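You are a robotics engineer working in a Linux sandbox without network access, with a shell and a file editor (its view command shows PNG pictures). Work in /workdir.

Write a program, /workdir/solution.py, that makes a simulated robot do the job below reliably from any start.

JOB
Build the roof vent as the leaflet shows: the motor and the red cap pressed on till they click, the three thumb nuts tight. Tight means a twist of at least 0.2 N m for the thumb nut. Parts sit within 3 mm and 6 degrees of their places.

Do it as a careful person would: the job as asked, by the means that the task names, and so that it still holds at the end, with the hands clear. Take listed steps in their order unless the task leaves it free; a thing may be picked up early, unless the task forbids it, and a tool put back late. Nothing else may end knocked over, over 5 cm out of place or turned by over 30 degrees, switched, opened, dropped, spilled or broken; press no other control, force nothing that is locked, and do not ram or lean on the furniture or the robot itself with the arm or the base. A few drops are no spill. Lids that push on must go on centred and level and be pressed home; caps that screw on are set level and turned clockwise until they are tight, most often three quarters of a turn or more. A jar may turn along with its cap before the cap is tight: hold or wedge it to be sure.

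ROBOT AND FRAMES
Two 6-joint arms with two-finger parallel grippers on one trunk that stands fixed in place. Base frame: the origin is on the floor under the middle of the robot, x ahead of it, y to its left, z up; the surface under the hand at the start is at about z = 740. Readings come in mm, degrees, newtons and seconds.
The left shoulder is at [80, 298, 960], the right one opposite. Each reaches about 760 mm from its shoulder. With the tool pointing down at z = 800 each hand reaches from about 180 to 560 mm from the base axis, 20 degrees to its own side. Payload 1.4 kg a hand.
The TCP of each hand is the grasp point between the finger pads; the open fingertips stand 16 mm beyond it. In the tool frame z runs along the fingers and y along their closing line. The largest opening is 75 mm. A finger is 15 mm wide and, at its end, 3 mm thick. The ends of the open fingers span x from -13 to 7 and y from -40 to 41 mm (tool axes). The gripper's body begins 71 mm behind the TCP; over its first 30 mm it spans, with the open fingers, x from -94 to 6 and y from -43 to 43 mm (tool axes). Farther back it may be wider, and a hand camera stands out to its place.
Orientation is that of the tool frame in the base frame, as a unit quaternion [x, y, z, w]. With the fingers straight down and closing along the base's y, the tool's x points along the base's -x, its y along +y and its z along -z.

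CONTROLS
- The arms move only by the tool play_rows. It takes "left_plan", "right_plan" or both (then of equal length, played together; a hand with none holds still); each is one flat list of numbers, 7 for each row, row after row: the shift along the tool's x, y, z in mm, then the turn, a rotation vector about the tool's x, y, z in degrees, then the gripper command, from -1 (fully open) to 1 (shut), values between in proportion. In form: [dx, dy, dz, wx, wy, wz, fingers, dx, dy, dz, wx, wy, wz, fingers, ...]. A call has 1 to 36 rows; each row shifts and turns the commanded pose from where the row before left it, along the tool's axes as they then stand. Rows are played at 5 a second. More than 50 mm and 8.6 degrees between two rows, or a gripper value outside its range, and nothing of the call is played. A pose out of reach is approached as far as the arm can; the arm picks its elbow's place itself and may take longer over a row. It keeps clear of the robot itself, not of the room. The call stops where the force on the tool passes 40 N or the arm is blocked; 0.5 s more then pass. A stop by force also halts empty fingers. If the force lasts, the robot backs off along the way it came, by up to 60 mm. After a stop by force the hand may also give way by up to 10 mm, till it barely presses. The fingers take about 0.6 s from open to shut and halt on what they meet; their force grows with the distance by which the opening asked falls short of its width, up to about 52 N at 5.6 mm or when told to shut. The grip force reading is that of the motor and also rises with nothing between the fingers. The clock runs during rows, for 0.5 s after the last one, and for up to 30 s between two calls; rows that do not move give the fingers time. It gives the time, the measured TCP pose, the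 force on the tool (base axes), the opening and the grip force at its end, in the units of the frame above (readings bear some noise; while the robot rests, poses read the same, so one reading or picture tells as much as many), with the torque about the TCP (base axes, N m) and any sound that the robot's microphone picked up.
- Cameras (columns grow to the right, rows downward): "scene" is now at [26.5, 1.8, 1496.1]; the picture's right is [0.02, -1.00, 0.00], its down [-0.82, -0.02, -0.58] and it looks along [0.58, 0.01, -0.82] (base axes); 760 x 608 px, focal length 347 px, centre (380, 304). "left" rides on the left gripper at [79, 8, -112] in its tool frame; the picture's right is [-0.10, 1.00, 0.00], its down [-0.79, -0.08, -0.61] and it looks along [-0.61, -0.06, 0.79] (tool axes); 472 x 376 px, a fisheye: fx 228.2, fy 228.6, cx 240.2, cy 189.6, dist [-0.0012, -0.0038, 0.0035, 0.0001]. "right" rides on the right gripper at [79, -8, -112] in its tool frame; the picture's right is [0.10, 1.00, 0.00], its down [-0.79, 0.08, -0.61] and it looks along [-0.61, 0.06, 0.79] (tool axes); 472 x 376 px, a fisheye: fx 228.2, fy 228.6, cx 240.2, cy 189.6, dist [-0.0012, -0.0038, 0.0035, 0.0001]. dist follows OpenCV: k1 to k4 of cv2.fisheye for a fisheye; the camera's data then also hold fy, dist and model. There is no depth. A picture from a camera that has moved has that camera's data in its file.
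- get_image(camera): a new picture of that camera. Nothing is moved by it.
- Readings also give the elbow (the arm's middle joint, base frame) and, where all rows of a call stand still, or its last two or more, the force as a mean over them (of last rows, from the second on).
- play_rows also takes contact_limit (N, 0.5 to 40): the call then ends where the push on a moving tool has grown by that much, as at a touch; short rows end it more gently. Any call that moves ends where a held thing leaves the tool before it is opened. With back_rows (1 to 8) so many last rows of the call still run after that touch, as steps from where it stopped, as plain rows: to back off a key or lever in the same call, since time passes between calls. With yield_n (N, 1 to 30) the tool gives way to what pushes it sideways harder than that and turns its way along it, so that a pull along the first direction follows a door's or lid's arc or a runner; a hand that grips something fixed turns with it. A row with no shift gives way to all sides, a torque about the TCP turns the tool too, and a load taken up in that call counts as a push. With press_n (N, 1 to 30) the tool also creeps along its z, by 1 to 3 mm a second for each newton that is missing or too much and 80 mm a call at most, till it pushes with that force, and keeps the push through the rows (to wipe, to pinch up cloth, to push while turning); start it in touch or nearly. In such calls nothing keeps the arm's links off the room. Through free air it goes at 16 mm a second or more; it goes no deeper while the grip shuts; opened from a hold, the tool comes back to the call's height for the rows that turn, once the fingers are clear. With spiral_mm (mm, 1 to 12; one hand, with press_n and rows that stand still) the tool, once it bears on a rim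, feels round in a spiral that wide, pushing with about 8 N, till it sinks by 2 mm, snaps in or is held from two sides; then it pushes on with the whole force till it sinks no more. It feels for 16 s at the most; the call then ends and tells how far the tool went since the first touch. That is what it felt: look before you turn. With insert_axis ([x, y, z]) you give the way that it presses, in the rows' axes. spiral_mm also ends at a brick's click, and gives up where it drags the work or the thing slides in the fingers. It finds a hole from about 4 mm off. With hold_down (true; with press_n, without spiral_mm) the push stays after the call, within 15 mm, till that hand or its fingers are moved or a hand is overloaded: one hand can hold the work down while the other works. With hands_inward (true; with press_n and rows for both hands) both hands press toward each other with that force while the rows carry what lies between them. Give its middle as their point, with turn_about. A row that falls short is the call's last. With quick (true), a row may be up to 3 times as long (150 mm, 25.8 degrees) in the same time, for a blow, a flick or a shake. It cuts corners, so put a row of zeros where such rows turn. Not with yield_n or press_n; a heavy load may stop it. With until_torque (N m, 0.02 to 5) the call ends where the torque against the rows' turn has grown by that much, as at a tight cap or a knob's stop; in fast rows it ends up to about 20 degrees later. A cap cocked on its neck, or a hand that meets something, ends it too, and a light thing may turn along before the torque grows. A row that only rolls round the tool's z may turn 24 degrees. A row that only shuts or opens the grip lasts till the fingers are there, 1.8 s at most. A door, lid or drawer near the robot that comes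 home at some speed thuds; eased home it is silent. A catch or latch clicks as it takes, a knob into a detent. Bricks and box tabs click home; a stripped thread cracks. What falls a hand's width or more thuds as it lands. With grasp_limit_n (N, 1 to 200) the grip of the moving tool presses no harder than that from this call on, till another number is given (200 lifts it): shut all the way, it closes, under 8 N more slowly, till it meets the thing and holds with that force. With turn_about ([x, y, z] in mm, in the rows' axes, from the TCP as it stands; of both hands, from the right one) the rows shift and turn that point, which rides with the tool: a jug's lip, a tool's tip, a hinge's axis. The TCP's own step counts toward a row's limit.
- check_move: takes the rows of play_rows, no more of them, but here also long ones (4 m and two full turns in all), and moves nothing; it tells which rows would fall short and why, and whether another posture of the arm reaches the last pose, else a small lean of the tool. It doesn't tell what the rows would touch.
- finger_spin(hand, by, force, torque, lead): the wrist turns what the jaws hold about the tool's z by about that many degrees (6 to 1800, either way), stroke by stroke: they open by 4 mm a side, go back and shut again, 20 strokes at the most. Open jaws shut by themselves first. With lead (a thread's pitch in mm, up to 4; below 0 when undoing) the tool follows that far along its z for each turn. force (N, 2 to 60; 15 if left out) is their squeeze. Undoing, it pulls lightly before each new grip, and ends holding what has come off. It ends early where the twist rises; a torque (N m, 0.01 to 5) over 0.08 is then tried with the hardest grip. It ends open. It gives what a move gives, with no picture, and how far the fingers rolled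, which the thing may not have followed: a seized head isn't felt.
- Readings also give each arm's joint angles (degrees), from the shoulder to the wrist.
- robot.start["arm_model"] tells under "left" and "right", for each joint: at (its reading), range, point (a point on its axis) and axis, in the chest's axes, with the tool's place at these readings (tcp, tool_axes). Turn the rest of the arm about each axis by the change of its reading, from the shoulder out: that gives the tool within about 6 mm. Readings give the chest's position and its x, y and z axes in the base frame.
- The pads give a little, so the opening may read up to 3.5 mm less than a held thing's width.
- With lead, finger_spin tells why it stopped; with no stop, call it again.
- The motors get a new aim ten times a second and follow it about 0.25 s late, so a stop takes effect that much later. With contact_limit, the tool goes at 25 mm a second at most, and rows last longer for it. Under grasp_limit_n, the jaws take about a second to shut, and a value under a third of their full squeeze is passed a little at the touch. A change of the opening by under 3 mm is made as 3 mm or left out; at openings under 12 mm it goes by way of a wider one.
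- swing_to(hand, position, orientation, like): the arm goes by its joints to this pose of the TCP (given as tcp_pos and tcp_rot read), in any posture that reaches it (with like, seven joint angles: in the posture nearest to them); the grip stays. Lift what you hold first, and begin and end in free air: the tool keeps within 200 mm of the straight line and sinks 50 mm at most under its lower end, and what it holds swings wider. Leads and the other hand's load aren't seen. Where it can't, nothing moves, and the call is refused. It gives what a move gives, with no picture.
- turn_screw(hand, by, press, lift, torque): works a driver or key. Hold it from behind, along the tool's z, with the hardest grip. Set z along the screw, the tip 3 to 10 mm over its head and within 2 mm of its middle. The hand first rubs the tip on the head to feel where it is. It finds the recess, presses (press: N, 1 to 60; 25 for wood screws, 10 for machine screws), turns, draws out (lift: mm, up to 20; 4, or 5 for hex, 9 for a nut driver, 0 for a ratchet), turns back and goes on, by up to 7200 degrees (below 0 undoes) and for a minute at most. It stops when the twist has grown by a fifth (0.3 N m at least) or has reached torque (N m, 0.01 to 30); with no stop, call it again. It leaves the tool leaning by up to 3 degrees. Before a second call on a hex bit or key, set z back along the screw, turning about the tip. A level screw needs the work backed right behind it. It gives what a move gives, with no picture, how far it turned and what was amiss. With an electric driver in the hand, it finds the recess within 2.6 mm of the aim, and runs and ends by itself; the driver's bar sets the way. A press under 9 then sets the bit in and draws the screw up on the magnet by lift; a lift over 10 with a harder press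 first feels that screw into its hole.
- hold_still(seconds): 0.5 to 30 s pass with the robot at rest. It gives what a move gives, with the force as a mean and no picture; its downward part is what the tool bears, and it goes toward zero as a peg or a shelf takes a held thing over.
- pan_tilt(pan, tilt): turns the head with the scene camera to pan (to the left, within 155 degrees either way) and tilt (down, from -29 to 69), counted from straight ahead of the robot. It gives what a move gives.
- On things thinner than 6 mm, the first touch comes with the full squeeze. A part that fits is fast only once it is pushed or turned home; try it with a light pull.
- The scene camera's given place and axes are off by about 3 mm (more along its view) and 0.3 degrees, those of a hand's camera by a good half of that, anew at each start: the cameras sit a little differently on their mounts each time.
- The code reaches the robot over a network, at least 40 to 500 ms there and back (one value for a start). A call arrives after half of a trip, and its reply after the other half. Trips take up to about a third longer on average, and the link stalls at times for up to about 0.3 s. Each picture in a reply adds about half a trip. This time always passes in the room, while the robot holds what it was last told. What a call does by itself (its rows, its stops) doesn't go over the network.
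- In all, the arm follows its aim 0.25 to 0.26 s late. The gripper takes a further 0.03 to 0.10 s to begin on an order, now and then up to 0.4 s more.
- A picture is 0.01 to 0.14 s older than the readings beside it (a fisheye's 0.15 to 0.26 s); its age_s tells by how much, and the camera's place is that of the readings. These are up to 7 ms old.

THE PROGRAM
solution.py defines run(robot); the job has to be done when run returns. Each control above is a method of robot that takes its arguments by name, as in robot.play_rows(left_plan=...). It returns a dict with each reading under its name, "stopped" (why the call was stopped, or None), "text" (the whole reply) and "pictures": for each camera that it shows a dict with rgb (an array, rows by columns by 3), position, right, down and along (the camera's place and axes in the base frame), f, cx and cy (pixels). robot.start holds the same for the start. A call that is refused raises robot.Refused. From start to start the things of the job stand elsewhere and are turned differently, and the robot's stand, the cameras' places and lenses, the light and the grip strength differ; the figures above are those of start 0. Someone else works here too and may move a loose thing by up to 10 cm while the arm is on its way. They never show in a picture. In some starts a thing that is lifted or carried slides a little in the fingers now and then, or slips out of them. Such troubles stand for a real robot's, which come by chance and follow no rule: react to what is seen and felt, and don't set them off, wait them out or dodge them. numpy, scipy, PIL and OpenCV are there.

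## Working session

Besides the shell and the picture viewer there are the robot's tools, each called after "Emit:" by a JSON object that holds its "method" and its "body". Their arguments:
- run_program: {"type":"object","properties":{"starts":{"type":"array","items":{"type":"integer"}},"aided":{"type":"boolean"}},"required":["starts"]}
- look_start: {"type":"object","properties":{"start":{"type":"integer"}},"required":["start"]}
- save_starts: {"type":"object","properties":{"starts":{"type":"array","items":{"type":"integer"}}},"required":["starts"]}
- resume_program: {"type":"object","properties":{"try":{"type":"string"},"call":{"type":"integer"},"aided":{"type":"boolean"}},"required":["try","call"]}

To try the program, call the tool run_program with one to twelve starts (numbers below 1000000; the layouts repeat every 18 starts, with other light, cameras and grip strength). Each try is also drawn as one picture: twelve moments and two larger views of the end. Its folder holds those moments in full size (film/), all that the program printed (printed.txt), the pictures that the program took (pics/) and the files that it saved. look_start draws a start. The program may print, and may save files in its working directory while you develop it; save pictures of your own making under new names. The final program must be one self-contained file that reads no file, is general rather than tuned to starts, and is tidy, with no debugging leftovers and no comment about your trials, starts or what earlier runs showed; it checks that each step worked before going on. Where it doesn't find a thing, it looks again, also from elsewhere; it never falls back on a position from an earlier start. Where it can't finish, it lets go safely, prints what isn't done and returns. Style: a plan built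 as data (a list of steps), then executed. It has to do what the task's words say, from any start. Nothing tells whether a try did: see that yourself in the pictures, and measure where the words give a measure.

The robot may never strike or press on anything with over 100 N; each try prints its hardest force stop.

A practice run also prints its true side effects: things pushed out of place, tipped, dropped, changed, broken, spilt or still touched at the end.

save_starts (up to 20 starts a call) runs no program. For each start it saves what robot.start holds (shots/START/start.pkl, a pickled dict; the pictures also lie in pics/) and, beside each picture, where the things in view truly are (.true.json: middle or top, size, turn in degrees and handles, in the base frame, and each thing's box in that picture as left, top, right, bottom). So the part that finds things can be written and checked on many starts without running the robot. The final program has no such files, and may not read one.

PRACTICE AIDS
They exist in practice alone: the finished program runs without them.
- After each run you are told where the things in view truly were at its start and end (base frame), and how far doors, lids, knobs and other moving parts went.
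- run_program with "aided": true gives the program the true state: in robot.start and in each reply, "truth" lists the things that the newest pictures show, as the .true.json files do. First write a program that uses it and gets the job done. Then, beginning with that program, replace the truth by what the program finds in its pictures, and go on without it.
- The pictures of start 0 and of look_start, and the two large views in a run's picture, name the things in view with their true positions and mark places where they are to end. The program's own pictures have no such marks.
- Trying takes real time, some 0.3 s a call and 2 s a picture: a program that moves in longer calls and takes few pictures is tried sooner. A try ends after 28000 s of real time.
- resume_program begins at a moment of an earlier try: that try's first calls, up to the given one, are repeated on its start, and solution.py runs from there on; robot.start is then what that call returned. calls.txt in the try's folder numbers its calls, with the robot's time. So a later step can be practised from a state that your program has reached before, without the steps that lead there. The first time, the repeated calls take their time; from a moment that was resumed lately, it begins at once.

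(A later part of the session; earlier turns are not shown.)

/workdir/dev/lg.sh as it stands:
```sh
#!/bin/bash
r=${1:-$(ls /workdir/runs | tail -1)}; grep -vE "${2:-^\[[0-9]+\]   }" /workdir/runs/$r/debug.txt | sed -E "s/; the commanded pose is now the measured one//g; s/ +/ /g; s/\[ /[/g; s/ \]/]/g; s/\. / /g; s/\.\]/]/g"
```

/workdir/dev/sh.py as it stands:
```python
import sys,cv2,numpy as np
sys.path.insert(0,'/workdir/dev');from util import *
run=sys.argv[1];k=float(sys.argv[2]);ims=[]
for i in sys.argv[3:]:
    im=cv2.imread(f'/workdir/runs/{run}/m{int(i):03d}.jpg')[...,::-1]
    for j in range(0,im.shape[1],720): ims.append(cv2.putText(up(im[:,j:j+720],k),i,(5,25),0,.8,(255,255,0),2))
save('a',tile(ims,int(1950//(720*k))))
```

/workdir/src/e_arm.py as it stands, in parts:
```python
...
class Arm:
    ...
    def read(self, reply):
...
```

Emit:
{"method": "run_program", "body": {"starts": [186,187,188,189,190,191,192,193,194,195,196,197], "aided": true}}

```text
start 186: the program ran to its end; ended at 1711 s after 825 calls; force stops 0; side effects: none; picture: runs/035_start186/film.png
truly, at the start (base frame, mm): fan wheel middle [659.0, 207.0, 752.0], turned -86.0 degrees; fly screen middle [686.0, 367.0, 764.0], turned -58.0 degrees; vent dome middle [513.0, -282.0, 768.0], turned -113.0 degrees; spacer sleeve middle [538.0, 279.0, 777.0], turned -92.0 degrees; spacer sleeve middle [536.0, 229.0, 777.0], turned -92.0 degrees; spacer sleeve middle [534.0, 179.0, 777.0], turned -92.0 degrees; fan motor middle [536.0, 331.0, 786.0], turned -92.0 degrees; shaft cap middle [480.0, 334.0, 761.0], turned -92.0 degrees; thumb nut middle [482.0, 282.0, 759.0], turned -92.0 degrees; thumb nut middle [480.0, 232.0, 759.0], turned -92.0 degrees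; thumb nut middle [478.0, 182.0, 759.0], turned -92.0 degrees
truly, at the end (base frame, mm): fly screen middle [580.0, 2.0, 820.0], turned -93.0 degrees; vent dome middle [580.0, 0.0, 854.0], turned -90.0 degrees; spacer sleeve middle [541.0, -66.0, 821.0], turned -128.0 degrees; thumb nut middle [540.0, -67.0, 857.0], turned -153.0 degrees; thumb nut middle [540.0, 67.0, 857.0], turned -138.0 degrees; thumb nut middle [656.0, 0.0, 857.0], turned -132.0 degrees; parts board middle [504.0, 253.0, 752.0], turned -93.0 degrees
wheel: the left arm cannot reach there; trying again
The roof vent is built.

start 187: the program ran to its end; ended at 1742 s after 773 calls; force stops 0; side effects: none; picture: runs/035_start187/film.png
truly, at the start (base frame, mm): fan wheel middle [621.0, 217.0, 752.0], turned -107.0 degrees; fly screen middle [705.0, 368.0, 764.0], turned -102.0 degrees; vent dome middle [506.0, -245.0, 768.0], turned -79.0 degrees; spacer sleeve middle [444.0, 258.0, 777.0], turned -116.0 degrees; spacer sleeve middle [423.0, 213.0, 777.0], turned -116.0 degrees; spacer sleeve middle [401.0, 167.0, 777.0], turned -116.0 degrees; fan motor middle [463.0, 306.0, 786.0], turned -116.0 degrees; shaft cap middle [413.0, 330.0, 761.0], turned -116.0 degrees; thumb nut middle [394.0, 282.0, 759.0], turned -116.0 degrees; thumb nut middle [372.0, 237.0, 759.0], turned -116.0 degrees; thumb nut middle [350.0, 192.0, 759.0], turned -116.0 degrees; parts board middle [408.0, 247.0, 752.0], turned -116.0 degrees
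truly, at the end (base frame, mm): fly screen middle [580.0, 1.0, 820.0], turned -149.0 degrees; vent dome middle [579.0, 1.0, 854.0], turned -90.0 degrees; spacer sleeve middle [541.0, -67.0, 821.0], turned -152.0 degrees; thumb nut middle [540.0, -67.0, 857.0], turned -179.0 degrees; thumb nut middle [540.0, 67.0, 857.0], turned 176.0 degrees; thumb nut middle [656.0, 0.0, 857.0], turned -128.0 degrees; parts board middle [408.0, 247.0, 752.0], turned -115.0 degrees
The roof vent is built.

start 188: the program ran to its end; ended at 1566 s after 675 calls; force stops 0; side effects: none; picture: runs/035_start188/film.png
truly, at the start (base frame, mm): fan wheel middle [668.0, 184.0, 752.0], turned -87.0 degrees; fly screen middle [702.0, 356.0, 764.0], turned -77.0 degrees; vent dome middle [533.0, -286.0, 768.0], turned -109.0 degrees; spacer sleeve middle [536.0, 294.0, 777.0], turned -99.0 degrees; spacer sleeve middle [529.0, 244.0, 777.0], turned -99.0 degrees; spacer sleeve middle [521.0, 195.0, 777.0], turned -99.0 degrees; fan motor middle [540.0, 346.0, 786.0], turned -99.0 degrees; shaft cap middle [485.0, 354.0, 761.0], turned -99.0 degrees; thumb nut middle [481.0, 302.0, 759.0], turned -99.0 degrees; thumb nut middle [473.0, 253.0, 759.0], turned -99.0 degrees; thumb nut middle [466.0, 204.0, 759.0], turned -99.0 degrees; parts board middle [505.0, 273.0, 752.0], turned -99.0 degrees
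truly, at the end (base frame, mm): fly screen middle [580.0, 1.0, 820.0], turned -108.0 degrees; vent dome middle [579.0, 0.0, 854.0], turned -90.0 degrees; spacer sleeve middle [540.0, -66.0, 821.0], turned -138.0 degrees; thumb nut middle [540.0, -67.0, 857.0], turned -164.0 degrees; thumb nut middle [540.0, 67.0, 857.0], turned -147.0 degrees; thumb nut middle [656.0, 0.0, 857.0], turned -140.0 degrees; parts board middle [503.0, 274.0, 752.0], turned -99.0 degrees
The roof vent is built.

start 189: the program ran to its end; ended at 1691 s after 769 calls; force stops 0; side effects: none; picture: runs/035_start189/film.png
truly, at the start (base frame, mm): fan wheel middle [615.0, 182.0, 752.0], turned -80.0 degrees; fly screen middle [641.0, 380.0, 764.0], turned -76.0 degrees; vent dome middle [454.0, -272.0, 768.0], turned -104.0 degrees; spacer sleeve middle [456.0, 311.0, 777.0], turned -80.0 degrees; spacer sleeve middle [465.0, 262.0, 777.0], turned -80.0 degrees; spacer sleeve middle [474.0, 213.0, 777.0], turned -80.0 degrees; fan motor middle [443.0, 362.0, 786.0], turned -80.0 degrees; shaft cap middle [388.0, 352.0, 761.0], turned -80.0 degrees; thumb nut middle [401.0, 301.0, 759.0], turned -80.0 degrees; thumb nut middle [410.0, 252.0, 759.0], turned -80.0 degrees; thumb nut middle [419.0, 203.0, 759.0], turned -80.0 degrees; parts board middle [433.0, 282.0, 752.0], turned -80.0 degrees
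truly, at the end (base frame, mm): fly screen middle [581.0, 1.0, 820.0], turned -112.0 degrees; vent dome middle [578.0, 0.0, 854.0], turned -90.0 degrees; spacer sleeve middle [541.0, -67.0, 821.0], turned -115.0 degrees; thumb nut middle [541.0, -66.0, 857.0], turned -151.0 degrees; thumb nut middle [540.0, 67.0, 857.0], turned -118.0 degrees; thumb nut middle [656.0, 0.0, 857.0], turned -121.0 degrees; parts board middle [431.0, 282.0, 752.0], turned -80.0 degrees
The roof vent is built.

start 190: the program ran to its end; ended at 1739 s after 758 calls; force stops 0; side effects: none; picture: runs/035_start190/film.png
truly, at the start (base frame, mm): fan wheel middle [728.0, 182.0, 752.0], turned -97.0 degrees; fly screen middle [751.0, 363.0, 764.0], turned -102.0 degrees; vent dome middle [588.0, -280.0, 768.0], turned -109.0 degrees; spacer sleeve middle [486.0, 291.0, 777.0], turned -111.0 degrees; spacer sleeve middle [468.0, 245.0, 777.0], turned -111.0 degrees; spacer sleeve middle [450.0, 198.0, 777.0], turned -111.0 degrees; fan motor middle [501.0, 341.0, 786.0], turned -111.0 degrees; shaft cap middle [449.0, 361.0, 761.0], turned -111.0 degrees; thumb nut middle [434.0, 311.0, 759.0], turned -111.0 degrees; thumb nut middle [416.0, 265.0, 759.0], turned -111.0 degrees; thumb nut middle [398.0, 218.0, 759.0], turned -111.0 degrees; parts board middle [451.0, 278.0, 752.0], turned -111.0 degrees
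truly, at the end (base frame, mm): fly screen middle [580.0, -1.0, 820.0], turned -163.0 degrees; vent dome middle [580.0, 0.0, 854.0], turned -90.0 degrees; spacer sleeve middle [541.0, -67.0, 821.0], turned -152.0 degrees; thumb nut middle [540.0, -67.0, 857.0], turned -174.0 degrees; thumb nut middle [540.0, 67.0, 857.0], turned -162.0 degrees; thumb nut middle [656.0, 0.0, 857.0], turned -158.0 degrees; parts board middle [449.0, 278.0, 752.0], turned -111.0 degrees
The roof vent is built.

start 191: the program ran to its end; ended at 1688 s after 681 calls; force stops 0; side effects: none; picture: runs/035_start191/film.png
truly, at the start (base frame, mm): fan wheel middle [641.0, 197.0, 752.0], turned -88.0 degrees; fly screen middle [728.0, 356.0, 764.0], turned -77.0 degrees; vent dome middle [555.0, -262.0, 768.0], turned -63.0 degrees; spacer sleeve middle [460.0, 270.0, 777.0], turned -111.0 degrees; spacer sleeve middle [442.0, 223.0, 777.0], turned -111.0 degrees; spacer sleeve middle [424.0, 177.0, 777.0], turned -111.0 degrees; fan motor middle [475.0, 320.0, 786.0], turned -111.0 degrees; shaft cap middle [423.0, 340.0, 761.0], turned -111.0 degrees; thumb nut middle [408.0, 290.0, 759.0], turned -111.0 degrees; thumb nut middle [390.0, 244.0, 759.0], turned -111.0 degrees; thumb nut middle [372.0, 197.0, 759.0], turned -111.0 degrees; parts board middle [425.0, 257.0, 752.0], turned -111.0 degrees
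truly, at the end (base frame, mm): fly screen middle [580.0, 1.0, 820.0], turned -132.0 degrees; vent dome middle [580.0, 1.0, 854.0], turned -90.0 degrees; spacer sleeve middle [541.0, -66.0, 821.0], turned -146.0 degrees; thumb nut middle [540.0, -67.0, 857.0], turned -166.0 degrees; thumb nut middle [541.0, 67.0, 857.0], turned -152.0 degrees; thumb nut middle [656.0, 0.0, 857.0], turned -117.0 degrees; parts board middle [423.0, 257.0, 752.0], turned -111.0 degrees
The roof vent is built.

start 192: the program ran to its end; ended at 1608 s after 675 calls; force stops 0; side effects: none; picture: runs/035_start192/film.png
truly, at the start (base frame, mm): fan wheel middle [552.0, 223.0, 752.0], turned -102.0 degrees; fly screen middle [785.0, 353.0, 764.0], turned -78.0 degrees; vent dome middle [549.0, -275.0, 768.0], turned -60.0 degrees; spacer sleeve middle [425.0, 289.0, 777.0], turned -79.0 degrees; spacer sleeve middle [435.0, 240.0, 777.0], turned -79.0 degrees; spacer sleeve middle [445.0, 190.0, 777.0], turned -79.0 degrees; fan motor middle [411.0, 339.0, 786.0], turned -79.0 degrees; shaft cap middle [356.0, 328.0, 761.0], turned -79.0 degrees; thumb nut middle [370.0, 278.0, 759.0], turned -79.0 degrees; thumb nut middle [380.0, 229.0, 759.0], turned -79.0 degrees; thumb nut middle [390.0, 180.0, 759.0], turned -79.0 degrees; parts board middle [402.0, 259.0, 752.0], turned -79.0 degrees
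truly, at the end (base frame, mm): fly screen middle [580.0, 2.0, 820.0], turned -112.0 degrees; vent dome middle [580.0, 0.0, 854.0], turned -90.0 degrees; spacer sleeve middle [541.0, -67.0, 821.0], turned -114.0 degrees; thumb nut middle [540.0, -67.0, 857.0], turned -168.0 degrees; thumb nut middle [540.0, 67.0, 857.0], turned -109.0 degrees; thumb nut middle [656.0, 0.0, 857.0], turned -114.0 degrees; parts board middle [401.0, 259.0, 752.0], turned -79.0 degrees
The roof vent is built.

start 193: the program ran to its end; ended at 1684 s after 663 calls; force stops 0; side effects: none; picture: runs/035_start193/film.png
truly, at the start (base frame, mm): fan wheel middle [620.0, 295.0, 752.0], turned -83.0 degrees; fly screen middle [707.0, 477.0, 764.0], turned -94.0 degrees; vent dome middle [538.0, -199.0, 768.0], turned -68.0 degrees; spacer sleeve middle [436.0, 270.0, 777.0], turned -125.0 degrees; spacer sleeve middle [407.0, 229.0, 777.0], turned -125.0 degrees; spacer sleeve middle [378.0, 188.0, 777.0], turned -125.0 degrees; fan motor middle [462.0, 315.0, 786.0], turned -125.0 degrees; shaft cap middle [416.0, 347.0, 761.0], turned -125.0 degrees; thumb nut middle [390.0, 302.0, 759.0], turned -125.0 degrees; thumb nut middle [361.0, 261.0, 759.0], turned -125.0 degrees; thumb nut middle [332.0, 220.0, 759.0], turned -125.0 degrees; parts board middle [398.0, 265.0, 752.0], turned -125.0 degrees
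truly, at the end (base frame, mm): fly screen middle [580.0, 101.0, 820.0], turned -155.0 degrees; vent dome middle [579.0, 101.0, 854.0], turned -90.0 degrees; spacer sleeve middle [541.0, 33.0, 821.0], turned -152.0 degrees; thumb nut middle [540.0, 33.0, 857.0], turned 177.0 degrees; thumb nut middle [540.0, 167.0, 857.0], turned -121.0 degrees; thumb nut middle [656.0, 100.0, 857.0], turned -121.0 degrees; parts board middle [398.0, 265.0, 752.0], turned -125.0 degrees
nut 0: the nut does not catch on its stud; trying again
nut 1: the thumb nut slipped out of the fingers; trying again
The roof vent is built.

start 194: the program ran to its end; ended at 1886 s after 813 calls; force stops 0; side effects: none; picture: runs/035_start194/film.png
truly, at the start (base frame, mm): fan wheel middle [650.0, 228.0, 752.0], turned -102.0 degrees; fly screen middle [686.0, 380.0, 764.0], turned -96.0 degrees; vent dome middle [566.0, -233.0, 768.0], turned -54.0 degrees; spacer sleeve middle [535.0, 302.0, 777.0], turned -98.0 degrees; spacer sleeve middle [528.0, 252.0, 777.0], turned -98.0 degrees; spacer sleeve middle [522.0, 202.0, 777.0], turned -98.0 degrees; fan motor middle [538.0, 354.0, 786.0], turned -98.0 degrees; shaft cap middle [482.0, 361.0, 761.0], turned -98.0 degrees; thumb nut middle [480.0, 309.0, 759.0], turned -98.0 degrees; thumb nut middle [473.0, 259.0, 759.0], turned -98.0 degrees; thumb nut middle [466.0, 210.0, 759.0], turned -98.0 degrees; parts board middle [504.0, 280.0, 752.0], turned -98.0 degrees
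truly, at the end (base frame, mm): fly screen middle [580.0, 1.0, 820.0], turned -154.0 degrees; vent dome middle [580.0, 0.0, 854.0], turned -90.0 degrees; spacer sleeve middle [540.0, -66.0, 821.0], turned -135.0 degrees; thumb nut middle [541.0, -66.0, 857.0], turned -164.0 degrees; thumb nut middle [540.0, 67.0, 857.0], turned -150.0 degrees; thumb nut middle [656.0, 0.0, 857.0], turned -138.0 degrees; parts board middle [502.0, 281.0, 752.0], turned -98.0 degrees
The roof vent is built.

start 195: the program ran to its end; ended at 1691 s after 776 calls; force stops 0; side effects: none; picture: runs/035_start195/film.png
truly, at the start (base frame, mm): fan wheel middle [640.0, 209.0, 752.0], turned -101.0 degrees; fly screen middle [662.0, 379.0, 764.0], turned -82.0 degrees; vent dome middle [507.0, -245.0, 768.0], turned -105.0 degrees; spacer sleeve middle [480.0, 305.0, 777.0], turned -75.0 degrees; spacer sleeve middle [493.0, 257.0, 777.0], turned -75.0 degrees; spacer sleeve middle [506.0, 208.0, 777.0], turned -75.0 degrees; fan motor middle [462.0, 354.0, 786.0], turned -75.0 degrees; shaft cap middle [408.0, 339.0, 761.0], turned -75.0 degrees; thumb nut middle [426.0, 290.0, 759.0], turned -75.0 degrees; thumb nut middle [439.0, 242.0, 759.0], turned -75.0 degrees; thumb nut middle [452.0, 194.0, 759.0], turned -75.0 degrees; parts board middle [460.0, 273.0, 752.0], turned -75.0 degrees
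truly, at the end (base frame, mm): fly screen middle [580.0, 1.0, 820.0], turned -128.0 degrees; vent dome middle [579.0, 0.0, 854.0], turned -90.0 degrees; spacer sleeve middle [540.0, -66.0, 821.0], turned -120.0 degrees; thumb nut middle [541.0, -66.0, 857.0], turned -142.0 degrees; thumb nut middle [540.0, 67.0, 857.0], turned -126.0 degrees; thumb nut middle [656.0, 0.0, 857.0], turned -116.0 degrees; parts board middle [458.0, 274.0, 752.0], turned -75.0 degrees
The roof vent is built.

start 196: the program ran to its end; ended at 1734 s after 702 calls; force stops 0; side effects: none; picture: runs/035_start196/film.png
truly, at the start (base frame, mm): fan wheel middle [678.0, 180.0, 752.0], turned -101.0 degrees; fly screen middle [740.0, 376.0, 764.0], turned -98.0 degrees; vent dome middle [516.0, -308.0, 768.0], turned -84.0 degrees; spacer sleeve middle [493.0, 218.0, 777.0], turned -121.0 degrees; spacer sleeve middle [467.0, 175.0, 777.0], turned -121.0 degrees; spacer sleeve middle [441.0, 132.0, 777.0], turned -121.0 degrees; fan motor middle [516.0, 264.0, 786.0], turned -121.0 degrees; shaft cap middle [468.0, 293.0, 761.0], turned -121.0 degrees; thumb nut middle [444.0, 246.0, 759.0], turned -121.0 degrees; thumb nut middle [419.0, 203.0, 759.0], turned -121.0 degrees; thumb nut middle [393.0, 160.0, 759.0], turned -121.0 degrees; parts board middle [456.0, 210.0, 752.0], turned -121.0 degrees
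truly, at the end (base frame, mm): fly screen middle [579.0, 2.0, 820.0], turned -172.0 degrees; vent dome middle [579.0, 0.0, 854.0], turned -90.0 degrees; spacer sleeve middle [541.0, -66.0, 821.0], turned -145.0 degrees; thumb nut middle [541.0, -66.0, 857.0], turned -174.0 degrees; thumb nut middle [540.0, 67.0, 857.0], turned -156.0 degrees; thumb nut middle [656.0, 0.0, 857.0], turned -152.0 degrees; parts board middle [454.0, 211.0, 752.0], turned -121.0 degrees
The roof vent is built.

start 197: the program ran to its end; ended at 1771 s after 751 calls; force stops 0; side effects: none; picture: runs/035_start197/film.png
truly, at the start (base frame, mm): fan wheel middle [673.0, 218.0, 752.0], turned -120.0 degrees; fly screen middle [705.0, 378.0, 764.0], turned -103.0 degrees; vent dome middle [526.0, -303.0, 768.0], turned -88.0 degrees; spacer sleeve middle [493.0, 305.0, 777.0], turned -76.0 degrees; spacer sleeve middle [505.0, 256.0, 777.0], turned -76.0 degrees; spacer sleeve middle [517.0, 208.0, 777.0], turned -76.0 degrees; fan motor middle [477.0, 354.0, 786.0], turned -76.0 degrees; shaft cap middle [423.0, 341.0, 761.0], turned -76.0 degrees; thumb nut middle [439.0, 291.0, 759.0], turned -76.0 degrees; thumb nut middle [451.0, 243.0, 759.0], turned -76.0 degrees; thumb nut middle [463.0, 194.0, 759.0], turned -76.0 degrees; parts board middle [472.0, 274.0, 752.0], turned -76.0 degrees
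truly, at the end (base frame, mm): fly screen middle [580.0, 1.0, 820.0], turned -164.0 degrees; vent dome middle [580.0, 0.0, 854.0], turned -90.0 degrees; spacer sleeve middle [540.0, -66.0, 821.0], turned -109.0 degrees; thumb nut middle [541.0, -67.0, 857.0], turned -139.0 degrees; thumb nut middle [541.0, 67.0, 857.0], turned -119.0 degrees; thumb nut middle [656.0, 0.0, 857.0], turned -160.0 degrees; parts board middle [470.0, 274.0, 752.0], turned -76.0 degrees
dome: the dome slipped out of the fingers; trying again
nut 0: the thumb nut slipped out of the fingers; trying again
The roof vent is built.
```

```bash
cd /workdir; export OMP_NUM_THREADS=1 OPENBLAS_NUM_THREADS=1; cat dev/seat.py; python dev/seat.py 035 2>&1 | cut -c1-200 | head -50; for s in 186 193 197; do echo == $s; dev/lg.sh 035_start$s | grep -E "GLIMPSE|EXAMINE|turnover|RECOVER|SURVEY|Trace|Error|SEEN" | tail -n +6 | cut -c1-170; done
```

```text
import sys,re,glob
for run in sorted(glob.glob(f'/workdir/runs/{sys.argv[1]}_*')):
    for part in open(run+'/debug.txt').read().split(' STEP ')[9:]:
        Ls=part.split('\n');S=[l for l in Ls if 'STROKE' in l]
        if not S: continue
        y0=int(re.search(r' y(\S+) t',[l for l in Ls if 'sight foot' in l][-1])[1])
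        M=[re.search(r'STROKE (\S+).* grip (\S+) T (\S+) F.* nut (\S+) TRUE.* y(\S+) t\S+ f(\S+)',l) for l in S];M=[m for m in M if m]
        tot=[];y=y0;a=0
        for m in M: d=(y-int(m[5])+20)%360-20;a+=d;y=int(m[5]);tot.append((a,d,m))
        k=next(i for i in range(len(tot)) if tot[i][0]>tot[-1][0]-45)
        print(run[-3:],part[:5],'y0',y0,'total',tot[-1][0],':',*[f"{a-2160}{'!' if m[1]!='None' else '(%s)'%m[3]}" for a,d,m in tot[k:k+8]])
186 nut 0 y0 -102 total 2191 : 26(0.45) 26! 29! 31!
186 nut 1 y0 -98 total 2201 : 31! 38! 41(0.53) 41!
186 nut 2 y0 -114 total 2199 : 34(0.46) 34! 39(0.18)
187 nut 0 y0 -94 total 2194 : -7(0.14) 28(0.6) 28! 33(0.23) 34(0.23)
187 nut 1 y0 -142 total 2202 : 29! 30! 40(0.14) 41(0.18) 42(0.12) 42!
187 nut 2 y0 -135 total 2204 : 28(0.13) 42(0.45) 43(0.43) 44(0.51) 44!
188 nut 0 y0 -104 total 2196 : -3(0.15) 18! 34(0.29) 34(0.21) 36(0.34)
188 nut 1 y0 -106 total 2201 : 28(0.27) 28! 39(0.59) 41(0.41)
188 nut 2 y0 -124 total 2200 : 26(0.28) 38! 39! 40(0.26)
189 nut 0 y0 -88 total 2193 : -7(0.1) 14! 25! 33(0.51) 33!
189 nut 1 y0 -86 total 2192 : 30(0.4) 30! 32! 32!
189 nut 2 y0 -117 total 2194 : 26! 31! 34! 34!
190 nut 0 y0 -125 total 2193 : 5(0.22) 15! 33! 33!
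190 nut 1 y0 -121 total 2201 : 28! 29! 41(0.45) 41!
190 nut 2 y0 -134 total 2200 : 31! 31! 39! 40!
191 nut 0 y0 -93 total 2184 : 6(0.12) 17! 18! 23(0.34) 24!
191 nut 1 y0 -116 total 2196 : 21! 31! 34! 36!
191 nut 2 y0 -132 total 2194 : 22! 26! 33(0.11) 33! 34!
192 nut 0 y0 -80 total 2194 : 12(0.31) 31(0.43) 33(0.49) 34(0.45)
192 nut 1 y0 -67 total 2202 : 34(0.24) 37! 40(0.43) 41(0.53) 42(0.41)
192 nut 2 y0 -128 total 2200 : 32(0.27) 38(0.17) 38! 39(0.28) 39! 40(0.28)
193 nut 0 y0 -87 total 2194 : 19(0.26) 31(0.29) 33! 34(0.35)
193 nut 1 y0 -78 total 2203 : 32(0.16) 33(0.21) 36(0.08) 38(0.28) 41(0.36) 42(0.37) 43(0.43)
193 nut 2 y0 -147 total 2196 : 28(0.48) 31! 35(0.37) 36(0.23)
194 nut 0 y0 -103 total 2195 : 20(0.26) 34! 34(0.4) 35(0.4)
194 nut 1 y0 -111 total 2199 : 32! 37(0.42) 38(0.3) 39(0.34)
194 nut 2 y0 -126 total 2198 : 26! 37(0.52) 38(0.24)
195 nut 0 y0 -79 total 2197 : 27(0.34) 36(0.63) 37(0.61) 37! 37!
195 nut 1 y0 -83 total 2203 : 33(0.46) 35! 42(0.16) 42! 43(0.23)
195 nut 2 y0 -98 total 2204 : 29(0.33) 43(0.32) 44(0.37) 44!
196 nut 0 y0 -124 total 2188 : 6(0.12) 20! 25! 27(0.5) 28(0.49)
196 nut 1 y0 -119 total 2197 : 31! 31! 36(0.19) 37(0.13) 37!
196 nut 2 y0 -135 total 2199 : 30(0.12) 30! 35(0.24) 36(0.25) 38(0.17) 39(0.36)
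197 nut 0 y0 -125 total 2195 : 5(0.2) 15! 33(0.4) 35! 35!
197 nut 1 y0 -83 total 2196 : 17! 22! 35! 36!
197 nut 2 y0 -100 total 2199 : 24! 26! 39(0.25) 39!
== 186
[5] SEEN leaflet [833 26 873] yaw -89.0 tilt 0
[69] RECOVER wheel Trouble('the left arm cannot reach there') ['carry_out', 'install', 'fetch', 'seize', 'trim', 'path']
== 193
[5] SEEN leaflet [911 115 873] yaw -87.0 tilt 0
[282] RECOVER nut 0 Trouble('the nut does not catch on its stud') ['carry_out', 'install', 'thread']
[399] RECOVER nut 1 Lost('the thumb nut slipped out of the fingers') ['carry_out', 'install', 'fetch', 'seize', 'lift', 'go', 'move', 'play']
[404] GLIMPSE nut 1 [358 265 752] 0.71
[410] EXAMINE nut True v 3 at [361 264 759] tilt 0 err [0.1 2.9 -0.1] true tilt 0 5s
== 197
[5] SEEN leaflet [885 -24 873] yaw -84.0 tilt 0
[251] RECOVER dome Lost('the dome slipped out of the fingers') ['carry_out', 'install', 'present', 'travel', 'move', 'play']
[257] SURVEY dome [547 -302 740] 0 0.81
[300] RECOVER nut 0 Lost('the thumb nut slipped out of the fingers') ['carry_out', 'install', 'present', 'travel', 'move', 'play']
[306] GLIMPSE nut 0 [477 197 756] 0.91
[312] EXAMINE nut True v 3 at [477 197 763] tilt 36 err [8.6 4 -0.3] true tilt 39 5s
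[312] turnover l[29 az-14 -0>36]
[318] SEEN thumb nut [340 143 759] yaw -153.0 tilt 5
[329] EXAMINE nut True v 3 at [350 146 747] tilt 0 err [8.5 2.8 0.3] true tilt 0 6s
```

```bash
cd /workdir; for s in $(seq 186 197); do echo "$s: $(grep INSPECT runs/035_start$s/debug.txt | grep -v nut | sed -E 's/.*INSPECT ([a-z]+)[ 0-9]* (True|False).*TRUE ?(\[[^]]*\])? ?y?(-?[0-9]+)? ?(t[0-9]+)? ?(f[0-9]+)?/\1 \2 \5\6/; s/ True//' | tr '\n' ';') slid=$(grep -c SLID runs/035_start$s/debug.txt) $(grep -c 'snap' runs/035_start$s/debug.txt) $(grep END runs/035_start$s/debug.txt | cut -d' ' -f5-)"; done; ls runs/035_start186 | grep -v '^m[0-9]' | tr '\n' ' '
```

```text
186: motor t0f14;wheel t0f62;cap t0f86;screen t0f56;sleeve t0f56;sleeve t0f56;sleeve t0f56;dome t0f86; slid=0 2 1710.9 real 3158 cpu 218
187: motor t0f14;wheel t0f62;cap t0f86;screen t0f56;sleeve t0f56;sleeve t0f56;sleeve t0f56;dome t0f86; slid=0 2 1741.5 real 3082 cpu 213
188: motor t0f14;wheel t0f62;cap t0f86;screen t0f56;sleeve t0f56;sleeve t0f56;sleeve t0f56;dome t0f86; slid=0 2 1566.3 real 2821 cpu 208
189: motor t0f14;wheel t0f62;cap t0f86;screen t0f56;sleeve t0f56;sleeve t0f56;sleeve t0f56;dome t0f86; slid=1 2 1690.5 real 3138 cpu 212
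190: motor t0f14;wheel t0f62;cap t0f86;screen t0f56;sleeve t0f56;sleeve t0f56;sleeve t0f56;dome t0f86; slid=0 2 1738.6 real 3183 cpu 211
191: motor t0f14;wheel t0f62;cap t0f86;screen t0f56;sleeve t0f56;sleeve t0f56;sleeve t0f56;dome t0f86; slid=0 2 1687.9 real 2987 cpu 208
192: motor t0f14;wheel t0f62;cap t0f86;screen t0f56;sleeve t0f56;sleeve t0f56;sleeve t0f56;dome t0f86; slid=0 2 1608.2 real 2845 cpu 208
193: motor t0f14;wheel t0f62;cap t0f86;screen t0f56;sleeve t0f56;sleeve t0f56;sleeve t0f56;dome t0f86; slid=0 2 1684.2 real 3097 cpu 238
194: motor t0f14;wheel t0f62;cap t0f86;screen t0f56;sleeve t0f56;sleeve t0f56;sleeve t0f56;dome t0f86; slid=1 2 1886.3 real 3107 cpu 216
195: motor t0f14;wheel t0f62;cap t0f86;screen t0f56;sleeve t0f56;sleeve t0f56;sleeve t0f56;dome t0f86; slid=0 2 1691.5 real 3014 cpu 219
196: motor t0f14;wheel t0f62;cap t0f86;screen t0f56;sleeve t0f56;sleeve t0f56;sleeve t0f56;dome t0f86; slid=1 2 1733.6 real 3160 cpu 221
197: motor t0f14;wheel t0f62;cap t0f86;screen t0f56;sleeve t0f56;sleeve t0f56;sleeve t0f56;dome t0f86; slid=1 2 1770.5 real 3074 cpu 240
calls.pkl calls.txt debug.txt film film.png pics printed.txt snap_cap.pkl snap_dome.pkl snap_motor.pkl snap_nut0.pkl snap_nut1.pkl snap_nut2.pkl snap_rec69.pkl snap_screen.pkl snap_sleeve0.pkl snap_sleeve1.pkl snap_sleeve2.pkl snap_wheel.pkl solution.py 
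```

```bash
cd /workdir; dev/lg.sh 035_start186 'XXXX' | sed -n '/STEP wheel/,/present/p' | grep -v pulse | cut -c1-190; echo; dev/lg.sh 035_start193 | sed -n '/STEP nut 0/,/INSPECT/p' | cut -c1-170 | tail -n +7; head -c 600 runs/035_start186/calls.txt; grep -c . runs/035_start186/calls.txt; tail -22 runs/035_start186/calls.txt | head -8 | cut -c1-250
```

```text
[62] STEP wheel
[62] SNAP wheel t 117.5
[62] grips l 23 [(3, 49, 1), (-42, 49, 1)]
[62] grips r -91 [(-8, 43, 1), (30, 43, 1)]
[63] move l to [626 202 901] err [0.3 -0.1 -2.2] eq [0 0.2 0.1 -0.2 0.1 -0.1] F [-1 1 0] gap 74.9
[64] M14 l[-2.9 -0.5 -0.6][-0.2 0.3 -0.6] wheel[2.8 1.1 0][0 0 -0.5] 0.70/215 vent 0.92/189 g2
[64] grips l 19 [(-45, 49, 1), (-42, 49, 1)]
[65] move l to [657 210 797] err [6.3 -0 16.3] eq [-0.1 -1 -0.7 -0.2 -0.1 0.1] F [2 0 1] gap 74.9
[66] M15 l[-0.4 -1.4 1.6][-0.1 -0.4 -0.4] wheel[5.8 0.4 0][0 0 0.3] 0.53/277 vent 0.71/265 g2
[68] move l to [661 209 769] err [3.4 -1.1 8.3] eq [0.1 0.6 -3 1.9 0 0.1] F [5 0 0] gap 56.2
[69] M16 l[1.4 0.1 3.5][-0 -0.4 -0] wheel[7.2 4 0][0 0 0.1] 0.44/279 vent 0.57/114 g2
[69] RECOVER wheel Trouble('the left arm cannot reach there') ['carry_out', 'install', 'fetch', 'seize', 'trim', 'path']
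[69] SNAP rec69 t 132.8
[71] jaws (68.2,) gap 68.0 grip 0.0 F [2 -1 -1]
[71] grips l 3 [(-20, 52, 1), (-42, 52, 1)]
[71] grips r -91 [(-8, 43, 1), (30, 43, 1)]
[72] move l to [644 221 900] err [-4.7 1 -7.8] eq [-0.1 0.2 0.6 0.7 -0.2 0] F [-2 -1 0] gap 74.9
[73] M17 l[-3.2 -0.6 -3.6][0.1 0.7 -0.6] wheel[-12.6 -4.6 0][0 0 0.3] 0.70/220 vent 0.85/288 g2
[73] grips l 15 [(3, 52, 1), (-42, 52, 1)]
[74] move l to [657 206 800] err [-2.5 0.5 -3.8] eq [-0 0.1 0.2 0.4 -0.2 -0.1] F [-3 1 0] gap 74.9
[75] M18 l[1.4 -0.8 2.7][-0.1 -0.4 -0] wheel[-0.4 0.2 0][0 0 1.4] 0.52/284 vent 0.80/114 g2
[76] move l to [654 205 769] err [0.9 0.8 0.4] eq [-0.1 -0 0.2 -0.6 0.1 -0.1] F [-1 1 0] gap 56.2
[77] M19 l[0.2 -0.3 0.3][0.1 -0.1 0] wheel[-1.6 0.1 0][0 0 -0.2] 0.42/280 vent 0.11/46 g2
[78] trim True 1 [0.1 0.5 0.9] [-0.1 0.3 -0.1]
[79] jaws (0, 40, 7) gap 28.8 grip 35.2 F [0 0 0]
[80] move l to [653 206 793] err [-3.6 0.8 -5.1] eq [-0 0.2 0.1 0.8 -0 0] F [-2 0 -1] gap 28.8
[81] move l to [573 3 883] err [-0.1 0.7 -1.9] eq [-0.1 0.3 -0.4 0.5 -0.2 -0.1] F [-1 0 0] gap 28.8
[82] move r to [437 -107 922] err [-0.1 1.8 -0.4] eq [0.2 0.1 0.1 -0.3 0 0.1] F [0 0 0] gap 74.9
[84] M20 l[0.4 1.3 -0.5][0.2 0 0.2] r[-0.6 0 1.1][0 -0.1 0] wheel[-0 0.4 0][-0.4 -1 0.8] 0.44/359 vent 0.90/844 g2
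[84] sight foot [0.1 3.2 112.5] ax [-0.02 -0] F [1 0 -1] gap 28.8 TRUE [579 4 124] y-130 t0 f112
[84] present foot [0.1 3.2 112.5] ax [-0.02 -0] F [1 0 -1] gap 28.8 

[255] grips l 30 [(-64, 53, 1), (-21, 53, 1)]
[257] M65 l[-0 -0.7 0.3][-0.1 -0 -0.1] nut 0[0.1 -0.3 -0.2][0.1 -0 0] 0.77/35 parts board[0.8 -0.1 0][0 0 -0.3] 0.67/112 vent 0.72/102 g2
[259] M66 l[-0.3 -0.3 0.2][0 0.1 -0] nut 0[-0 -0 -0.1][-0 -0.1 -0] 0.67/45 parts board[0.7 0.2 0][0 0 0] 0.67/87 vent 0.12/72 g2
[262] jaws (0, 40, 7) gap 26.0 grip 32.9 F [0 1 0]
[268] M67 l[0.5 0.8 -0.4][0.5 -0.2 -0] r[0.3 -0.4 0.6][-0 -0.1 -0.1] nut 0[0.8 -0 0.9][0 -0.1 -0] 0.63/52 vent 0.95/186 g2
[268] sight foot [-2.3 4 129.5] ax [0.01 -0.01] F [2 0 0] gap 25.8 TRUE [654 104 138] y-85 t6 f129
[268] present foot [-2.3 4 129.5] ax [0.01 -0.01] F [2 0 0] gap 25.8 
[276] M68 l[0.1 0 0.1][0.2 -0.1 -0.1] r[-0 -0.1 -0][-0 0 -0] nut 0[-0 -0 0.2][-0 -0 0] 0.54/52 vent 0.96/186 g2
[276] sight foot [0.1 0.4 120.8] ax [0.01 -0.01] F [0 1 -1] gap 25.8 TRUE [656 100 130] y-86 t7 f120
[276] align foot [0.1 0.4 120.8] ax [0.01 -0.01] F [0 1 -1] gap 25.8 
[277] dip[5] foot [-0.8 0.6 115.8] ax [0.02 -0.01] F [1 0 0] gap 25.8 
[278] wiggle[] foot [-1.6 -0.1 112.7] ax [0.02 -0.01] F [-3 1 6] gap 25.8 
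[280] M69 l[1.4 -0.1 2.3][-0.1 -0.2 0.5] r[0 -0 -0][0 -0 -0] nut 0[-0.3 0.1 0.5][-0 -0 0] 0.61/51 vent 0.96/181 g3
[280] sight foot [0.4 -0.3 114.9] ax [0.02 -0.01] F [-3 1 6] gap 25.8 TRUE [656 100 124] y-86 t6 f115
[280] stroke l 60 [(27, 53, 1), (-63, 53, 1)]
[282] RECOVER nut 0 Trouble('the nut does not catch on its stud') ['carry_out', 'install', 'thread']
[282] SNAP rec282 t 560.0
[286] M70 l[-0.2 -1 -0.5][0.1 -0.1 -0.2] r[0.3 -0.4 -0][-0 -0 -0.1] nut 0[-0.2 -0.1 0.2][0 -0 -0] 0.63/51 vent 0.92/185 g2
[286] sight foot [-3.9 -0.7 129.4] ax [0.02 -0.01] F [0 0 -1] gap 25.8 TRUE [651 99 139] y-85 t6 f129
[286] present foot [-3.9 -0.7 129.4] ax [0.02 -0.01] F [0 0 -1] gap 25.8 
[289] M71 l[0 -0 0][0 -0 -0.1] r[-0.1 0.1 -0][0 0 0] nut 0[-0.1 -0.2 0.1][0 -0 -0] 0.55/51 vent 0.91/186 g2
[289] sight foot [-0.2 0.1 120.9] ax [0.01 -0.01] F [1 1 0] gap 25.8 TRUE [655 100 130] y-85 t6 f121
[289] align foot [-0.2 0.1 120.9] ax [0.01 -0.01] F [1 1 0] gap 25.8 
[290] dip[5.1] foot [-0.4 0.1 114.4] ax [0.02 -0.01] F [0 0 -1] gap 25.8 
[291] wiggle[] foot [-1 0.3 111.8] ax [0.02 -0.01] F [-6 0 6] gap 25.8 
[293] M72 l[0.9 -0.5 2.3][-0.1 -0.3 0.6] r[0.1 -0.1 0.1][0 0 -0] nut 0[-0.7 -0.2 -0.2][-0 0 0] 0.61/49 vent 0.97/181 g3
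[293] sight foot [0.2 -0.4 114.8] ax [0.02 -0.01] F [-6 0 6] gap 25.8 TRUE [656 100 123] y-87 t0 f116
[293] stroke l 60 [(27, 53, 1), (-63, 53, 1)]
[295] thread foot [-0.5 1.3 116.2] ax [0.02 -0.03] F [4 -2 -7] gap 25.8 
[296] jaws (38.5,) gap 38.9 grip 0.0 F [1 0 0]
[298] M73 l[0 -0.3 -0.3][0 -0 -0] r[0.1 -0.1 0][-0 -0 0] nut 0[-0.3 0.1 -1][-0.1 0.1 0.2] 0.62/55 vent 0.96/186 g2
[298] INSPECT nut 0 True [0.3 115.3] seat 110.3 TRUE [656 100 123] y-112 t0 f116
1 2.8 s play_rows
2 7.4 s play_rows
3 8.5 s pan_tilt
4 8.5 s get_image
5 21.7 s play_rows
6 21.8 s get_image
7 25.7 s play_rows
8 25.8 s get_image
9 26.8 s hold_still
10 26.9 s get_image
11 27.9 s hold_still
12 28.0 s get_image
13 29.1 s hold_still
14 33.4 s play_rows
15 33.5 s get_image
16 38.4 s play_rows
17 43.0 s play_rows
18 43.1 s get_image
19 47.1 s play_rows
20 47.1 s get_image
21 51.3 s play_rows
22 51.3 s get_image
23 56.8 s play_rows
24 56.8 s get_image
25 62.4 s play_rows
26 62.4 s get_image
27 65.0 s play_rows
28 65.0 s get_image
29 66.9 s play_rows
30 68.9 s play_rows
31 70.8 s p825
804 1671.8 s swing_to
805 1674.2 s play_rows
806 1674.3 s get_image
807 1675.7 s play_rows
808 1676.6 s play_rows
809 1677.8 s play_rows
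810 1682.8 s play_rows
811 1687.0 s play_rows
```

```bash
cd /workdir; export OMP_NUM_THREADS=1 OPENBLAS_NUM_THREADS=1; python dev/sh.py 035_start186 0.9 15 16 18 19
```

```text
(no output)
```

View /workdir/v/a.png

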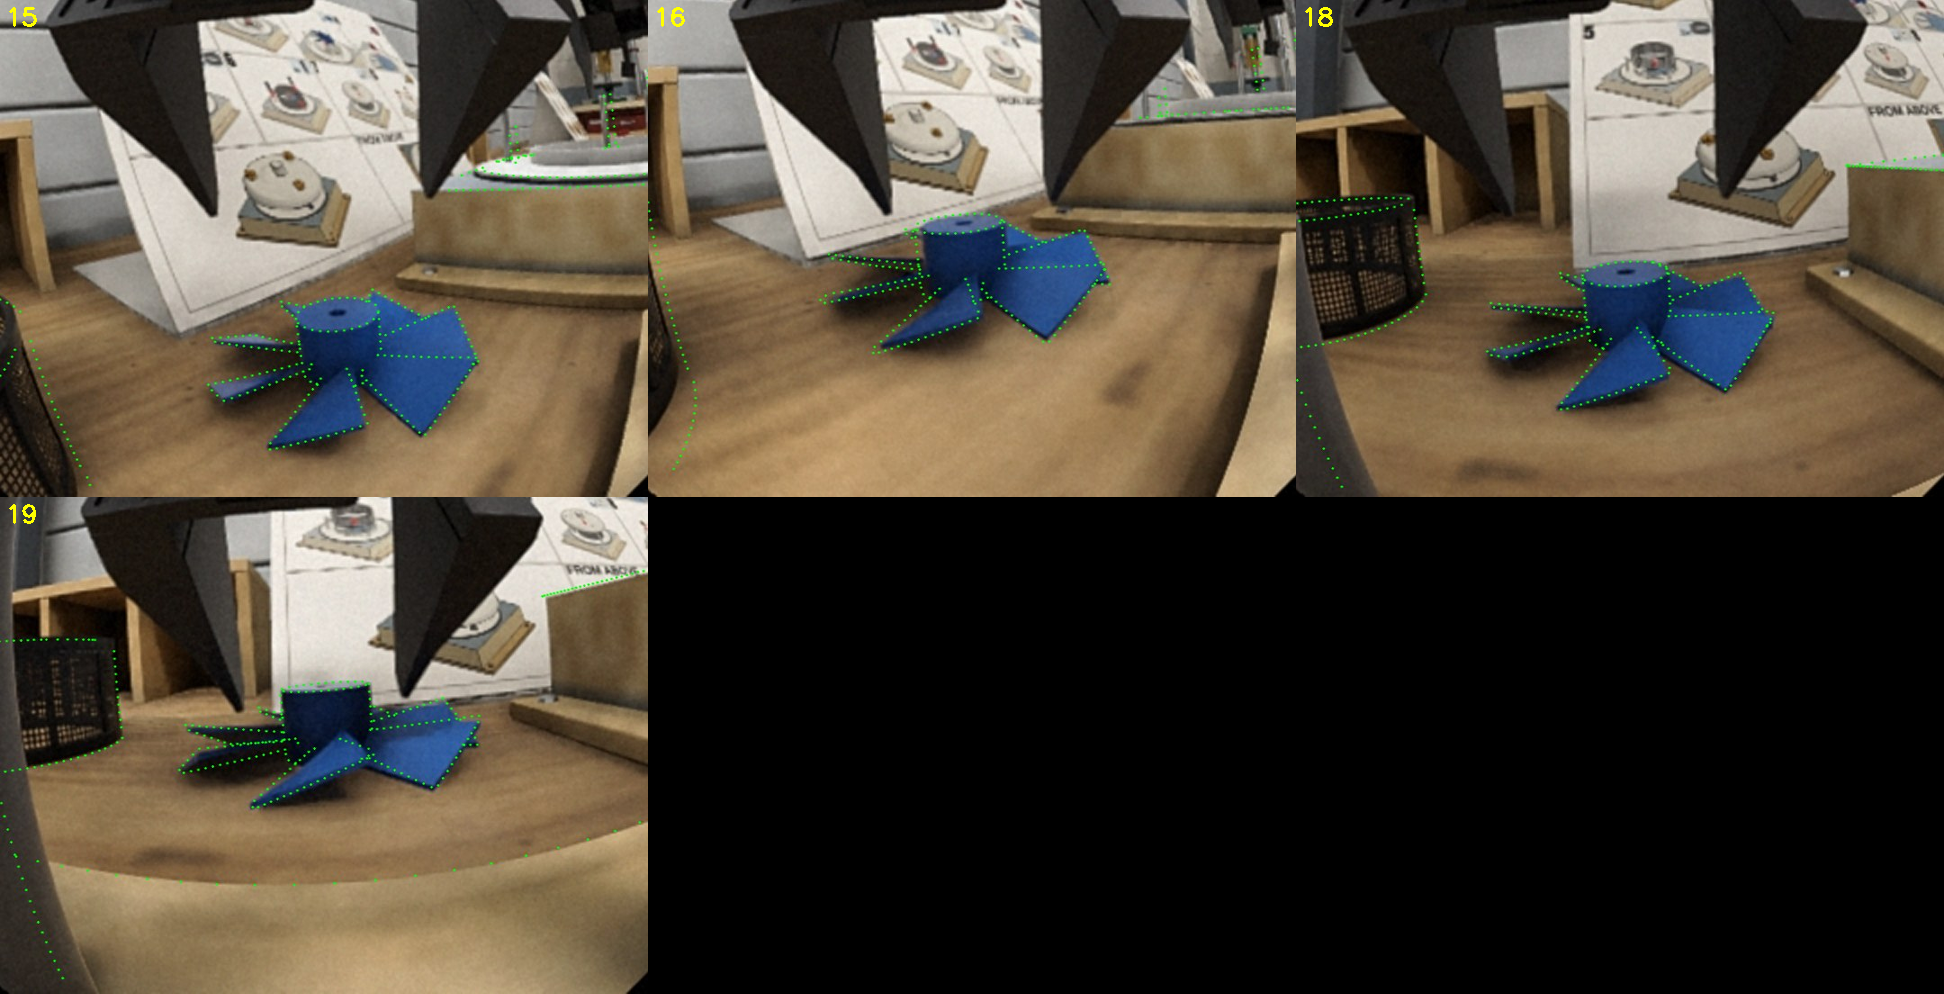

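```bash
cd /workdir; cat src/*.py > /tmp/s.py; python -m pyflakes /tmp/s.py 2>&1 | head; awk 'length>130{print FILENAME":"FNR": "length}' src/*.py | wc -l; awk 'length>132{print FILENAME":"FNR": "$0}' src/*.py; python - <<'E'
import re,collections
s=open('/tmp/s.py').read();c=collections.Counter(re.findall(r'[A-Za-z_]\w*',s))
print([n for n in re.findall(r'def (\w+)',s)+re.findall(r'^([A-Z_]+)\b',s,re.M)+re.findall(r'self\.(\w+)',s) if c[n]<2])
E
```

```text
python3.13: No module named pyflakes
16
src/c_parts.py:116:     tip = [(6, 0, 16), (-5.5, .1, 16.2), (6.2, 2.5, 16.4), (-5.3, 2.7, 16.2), (6.3, 0, -30), (-47, 1.8, -30), (6.3, 12.7, -30), (-48, 5, -30)]
src/e_arm.py:164:             self.read(self.robot.swing_to(hand=self.name, position=p.tolist(), orientation=Rotation.from_matrix(R).as_quat().tolist(),
src/e_arm.py:221:         kick = self.PULSE_START * self.lead(q, np.sign(change)) + np.sign(change) * self.extra_kick[back, range(6)] + change / self.PULSE_GAIN
src/f_bench.py:59:         near = [thing for thing in self.things() if thing not in ignore and norm((thing.pose()[0] - p)[:2]) < thing.kind.radius + 220]
src/f_bench.py:60:         return min([X[:, 2].min() - TABLE, (X[:, ::2] - STAND).max(1).min()] + [thing.shape.distance(thing.local(X)) for thing in near])
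src/f_bench.py:158:         score, thing.p, yaw = self.rank(view, thing, [(p, yaw + turn) for _, p, yaw in best for turn in (-4, -2, 0, 2, 4)], 6, 1.5, 1)[0]
src/f_bench.py:242:         apart = min(other.shape.distance(other.local(part.world([kind.middle]))) for other in self.things() if other not in (part, self.board))
src/f_bench.py:322:             if not any(self.calibrate(arm, viewpoints) for viewpoints in (VIEWPOINTS, VIEWPOINTS[::-1], np.roll(VIEWPOINTS, -1, 0))):
src/g_skills.py:225:             free = min(thing.shape.distance(thing.local(ring(30, TABLE + 10, spot[:2]))) for thing in self.things() if thing is not part)
src/g_skills.py:287:         part.R, tall = onto(part.R[:, 2], self.gripped_axis) @ part.R, part.kind.height > 20    # a short part shows little but its height
[]
```

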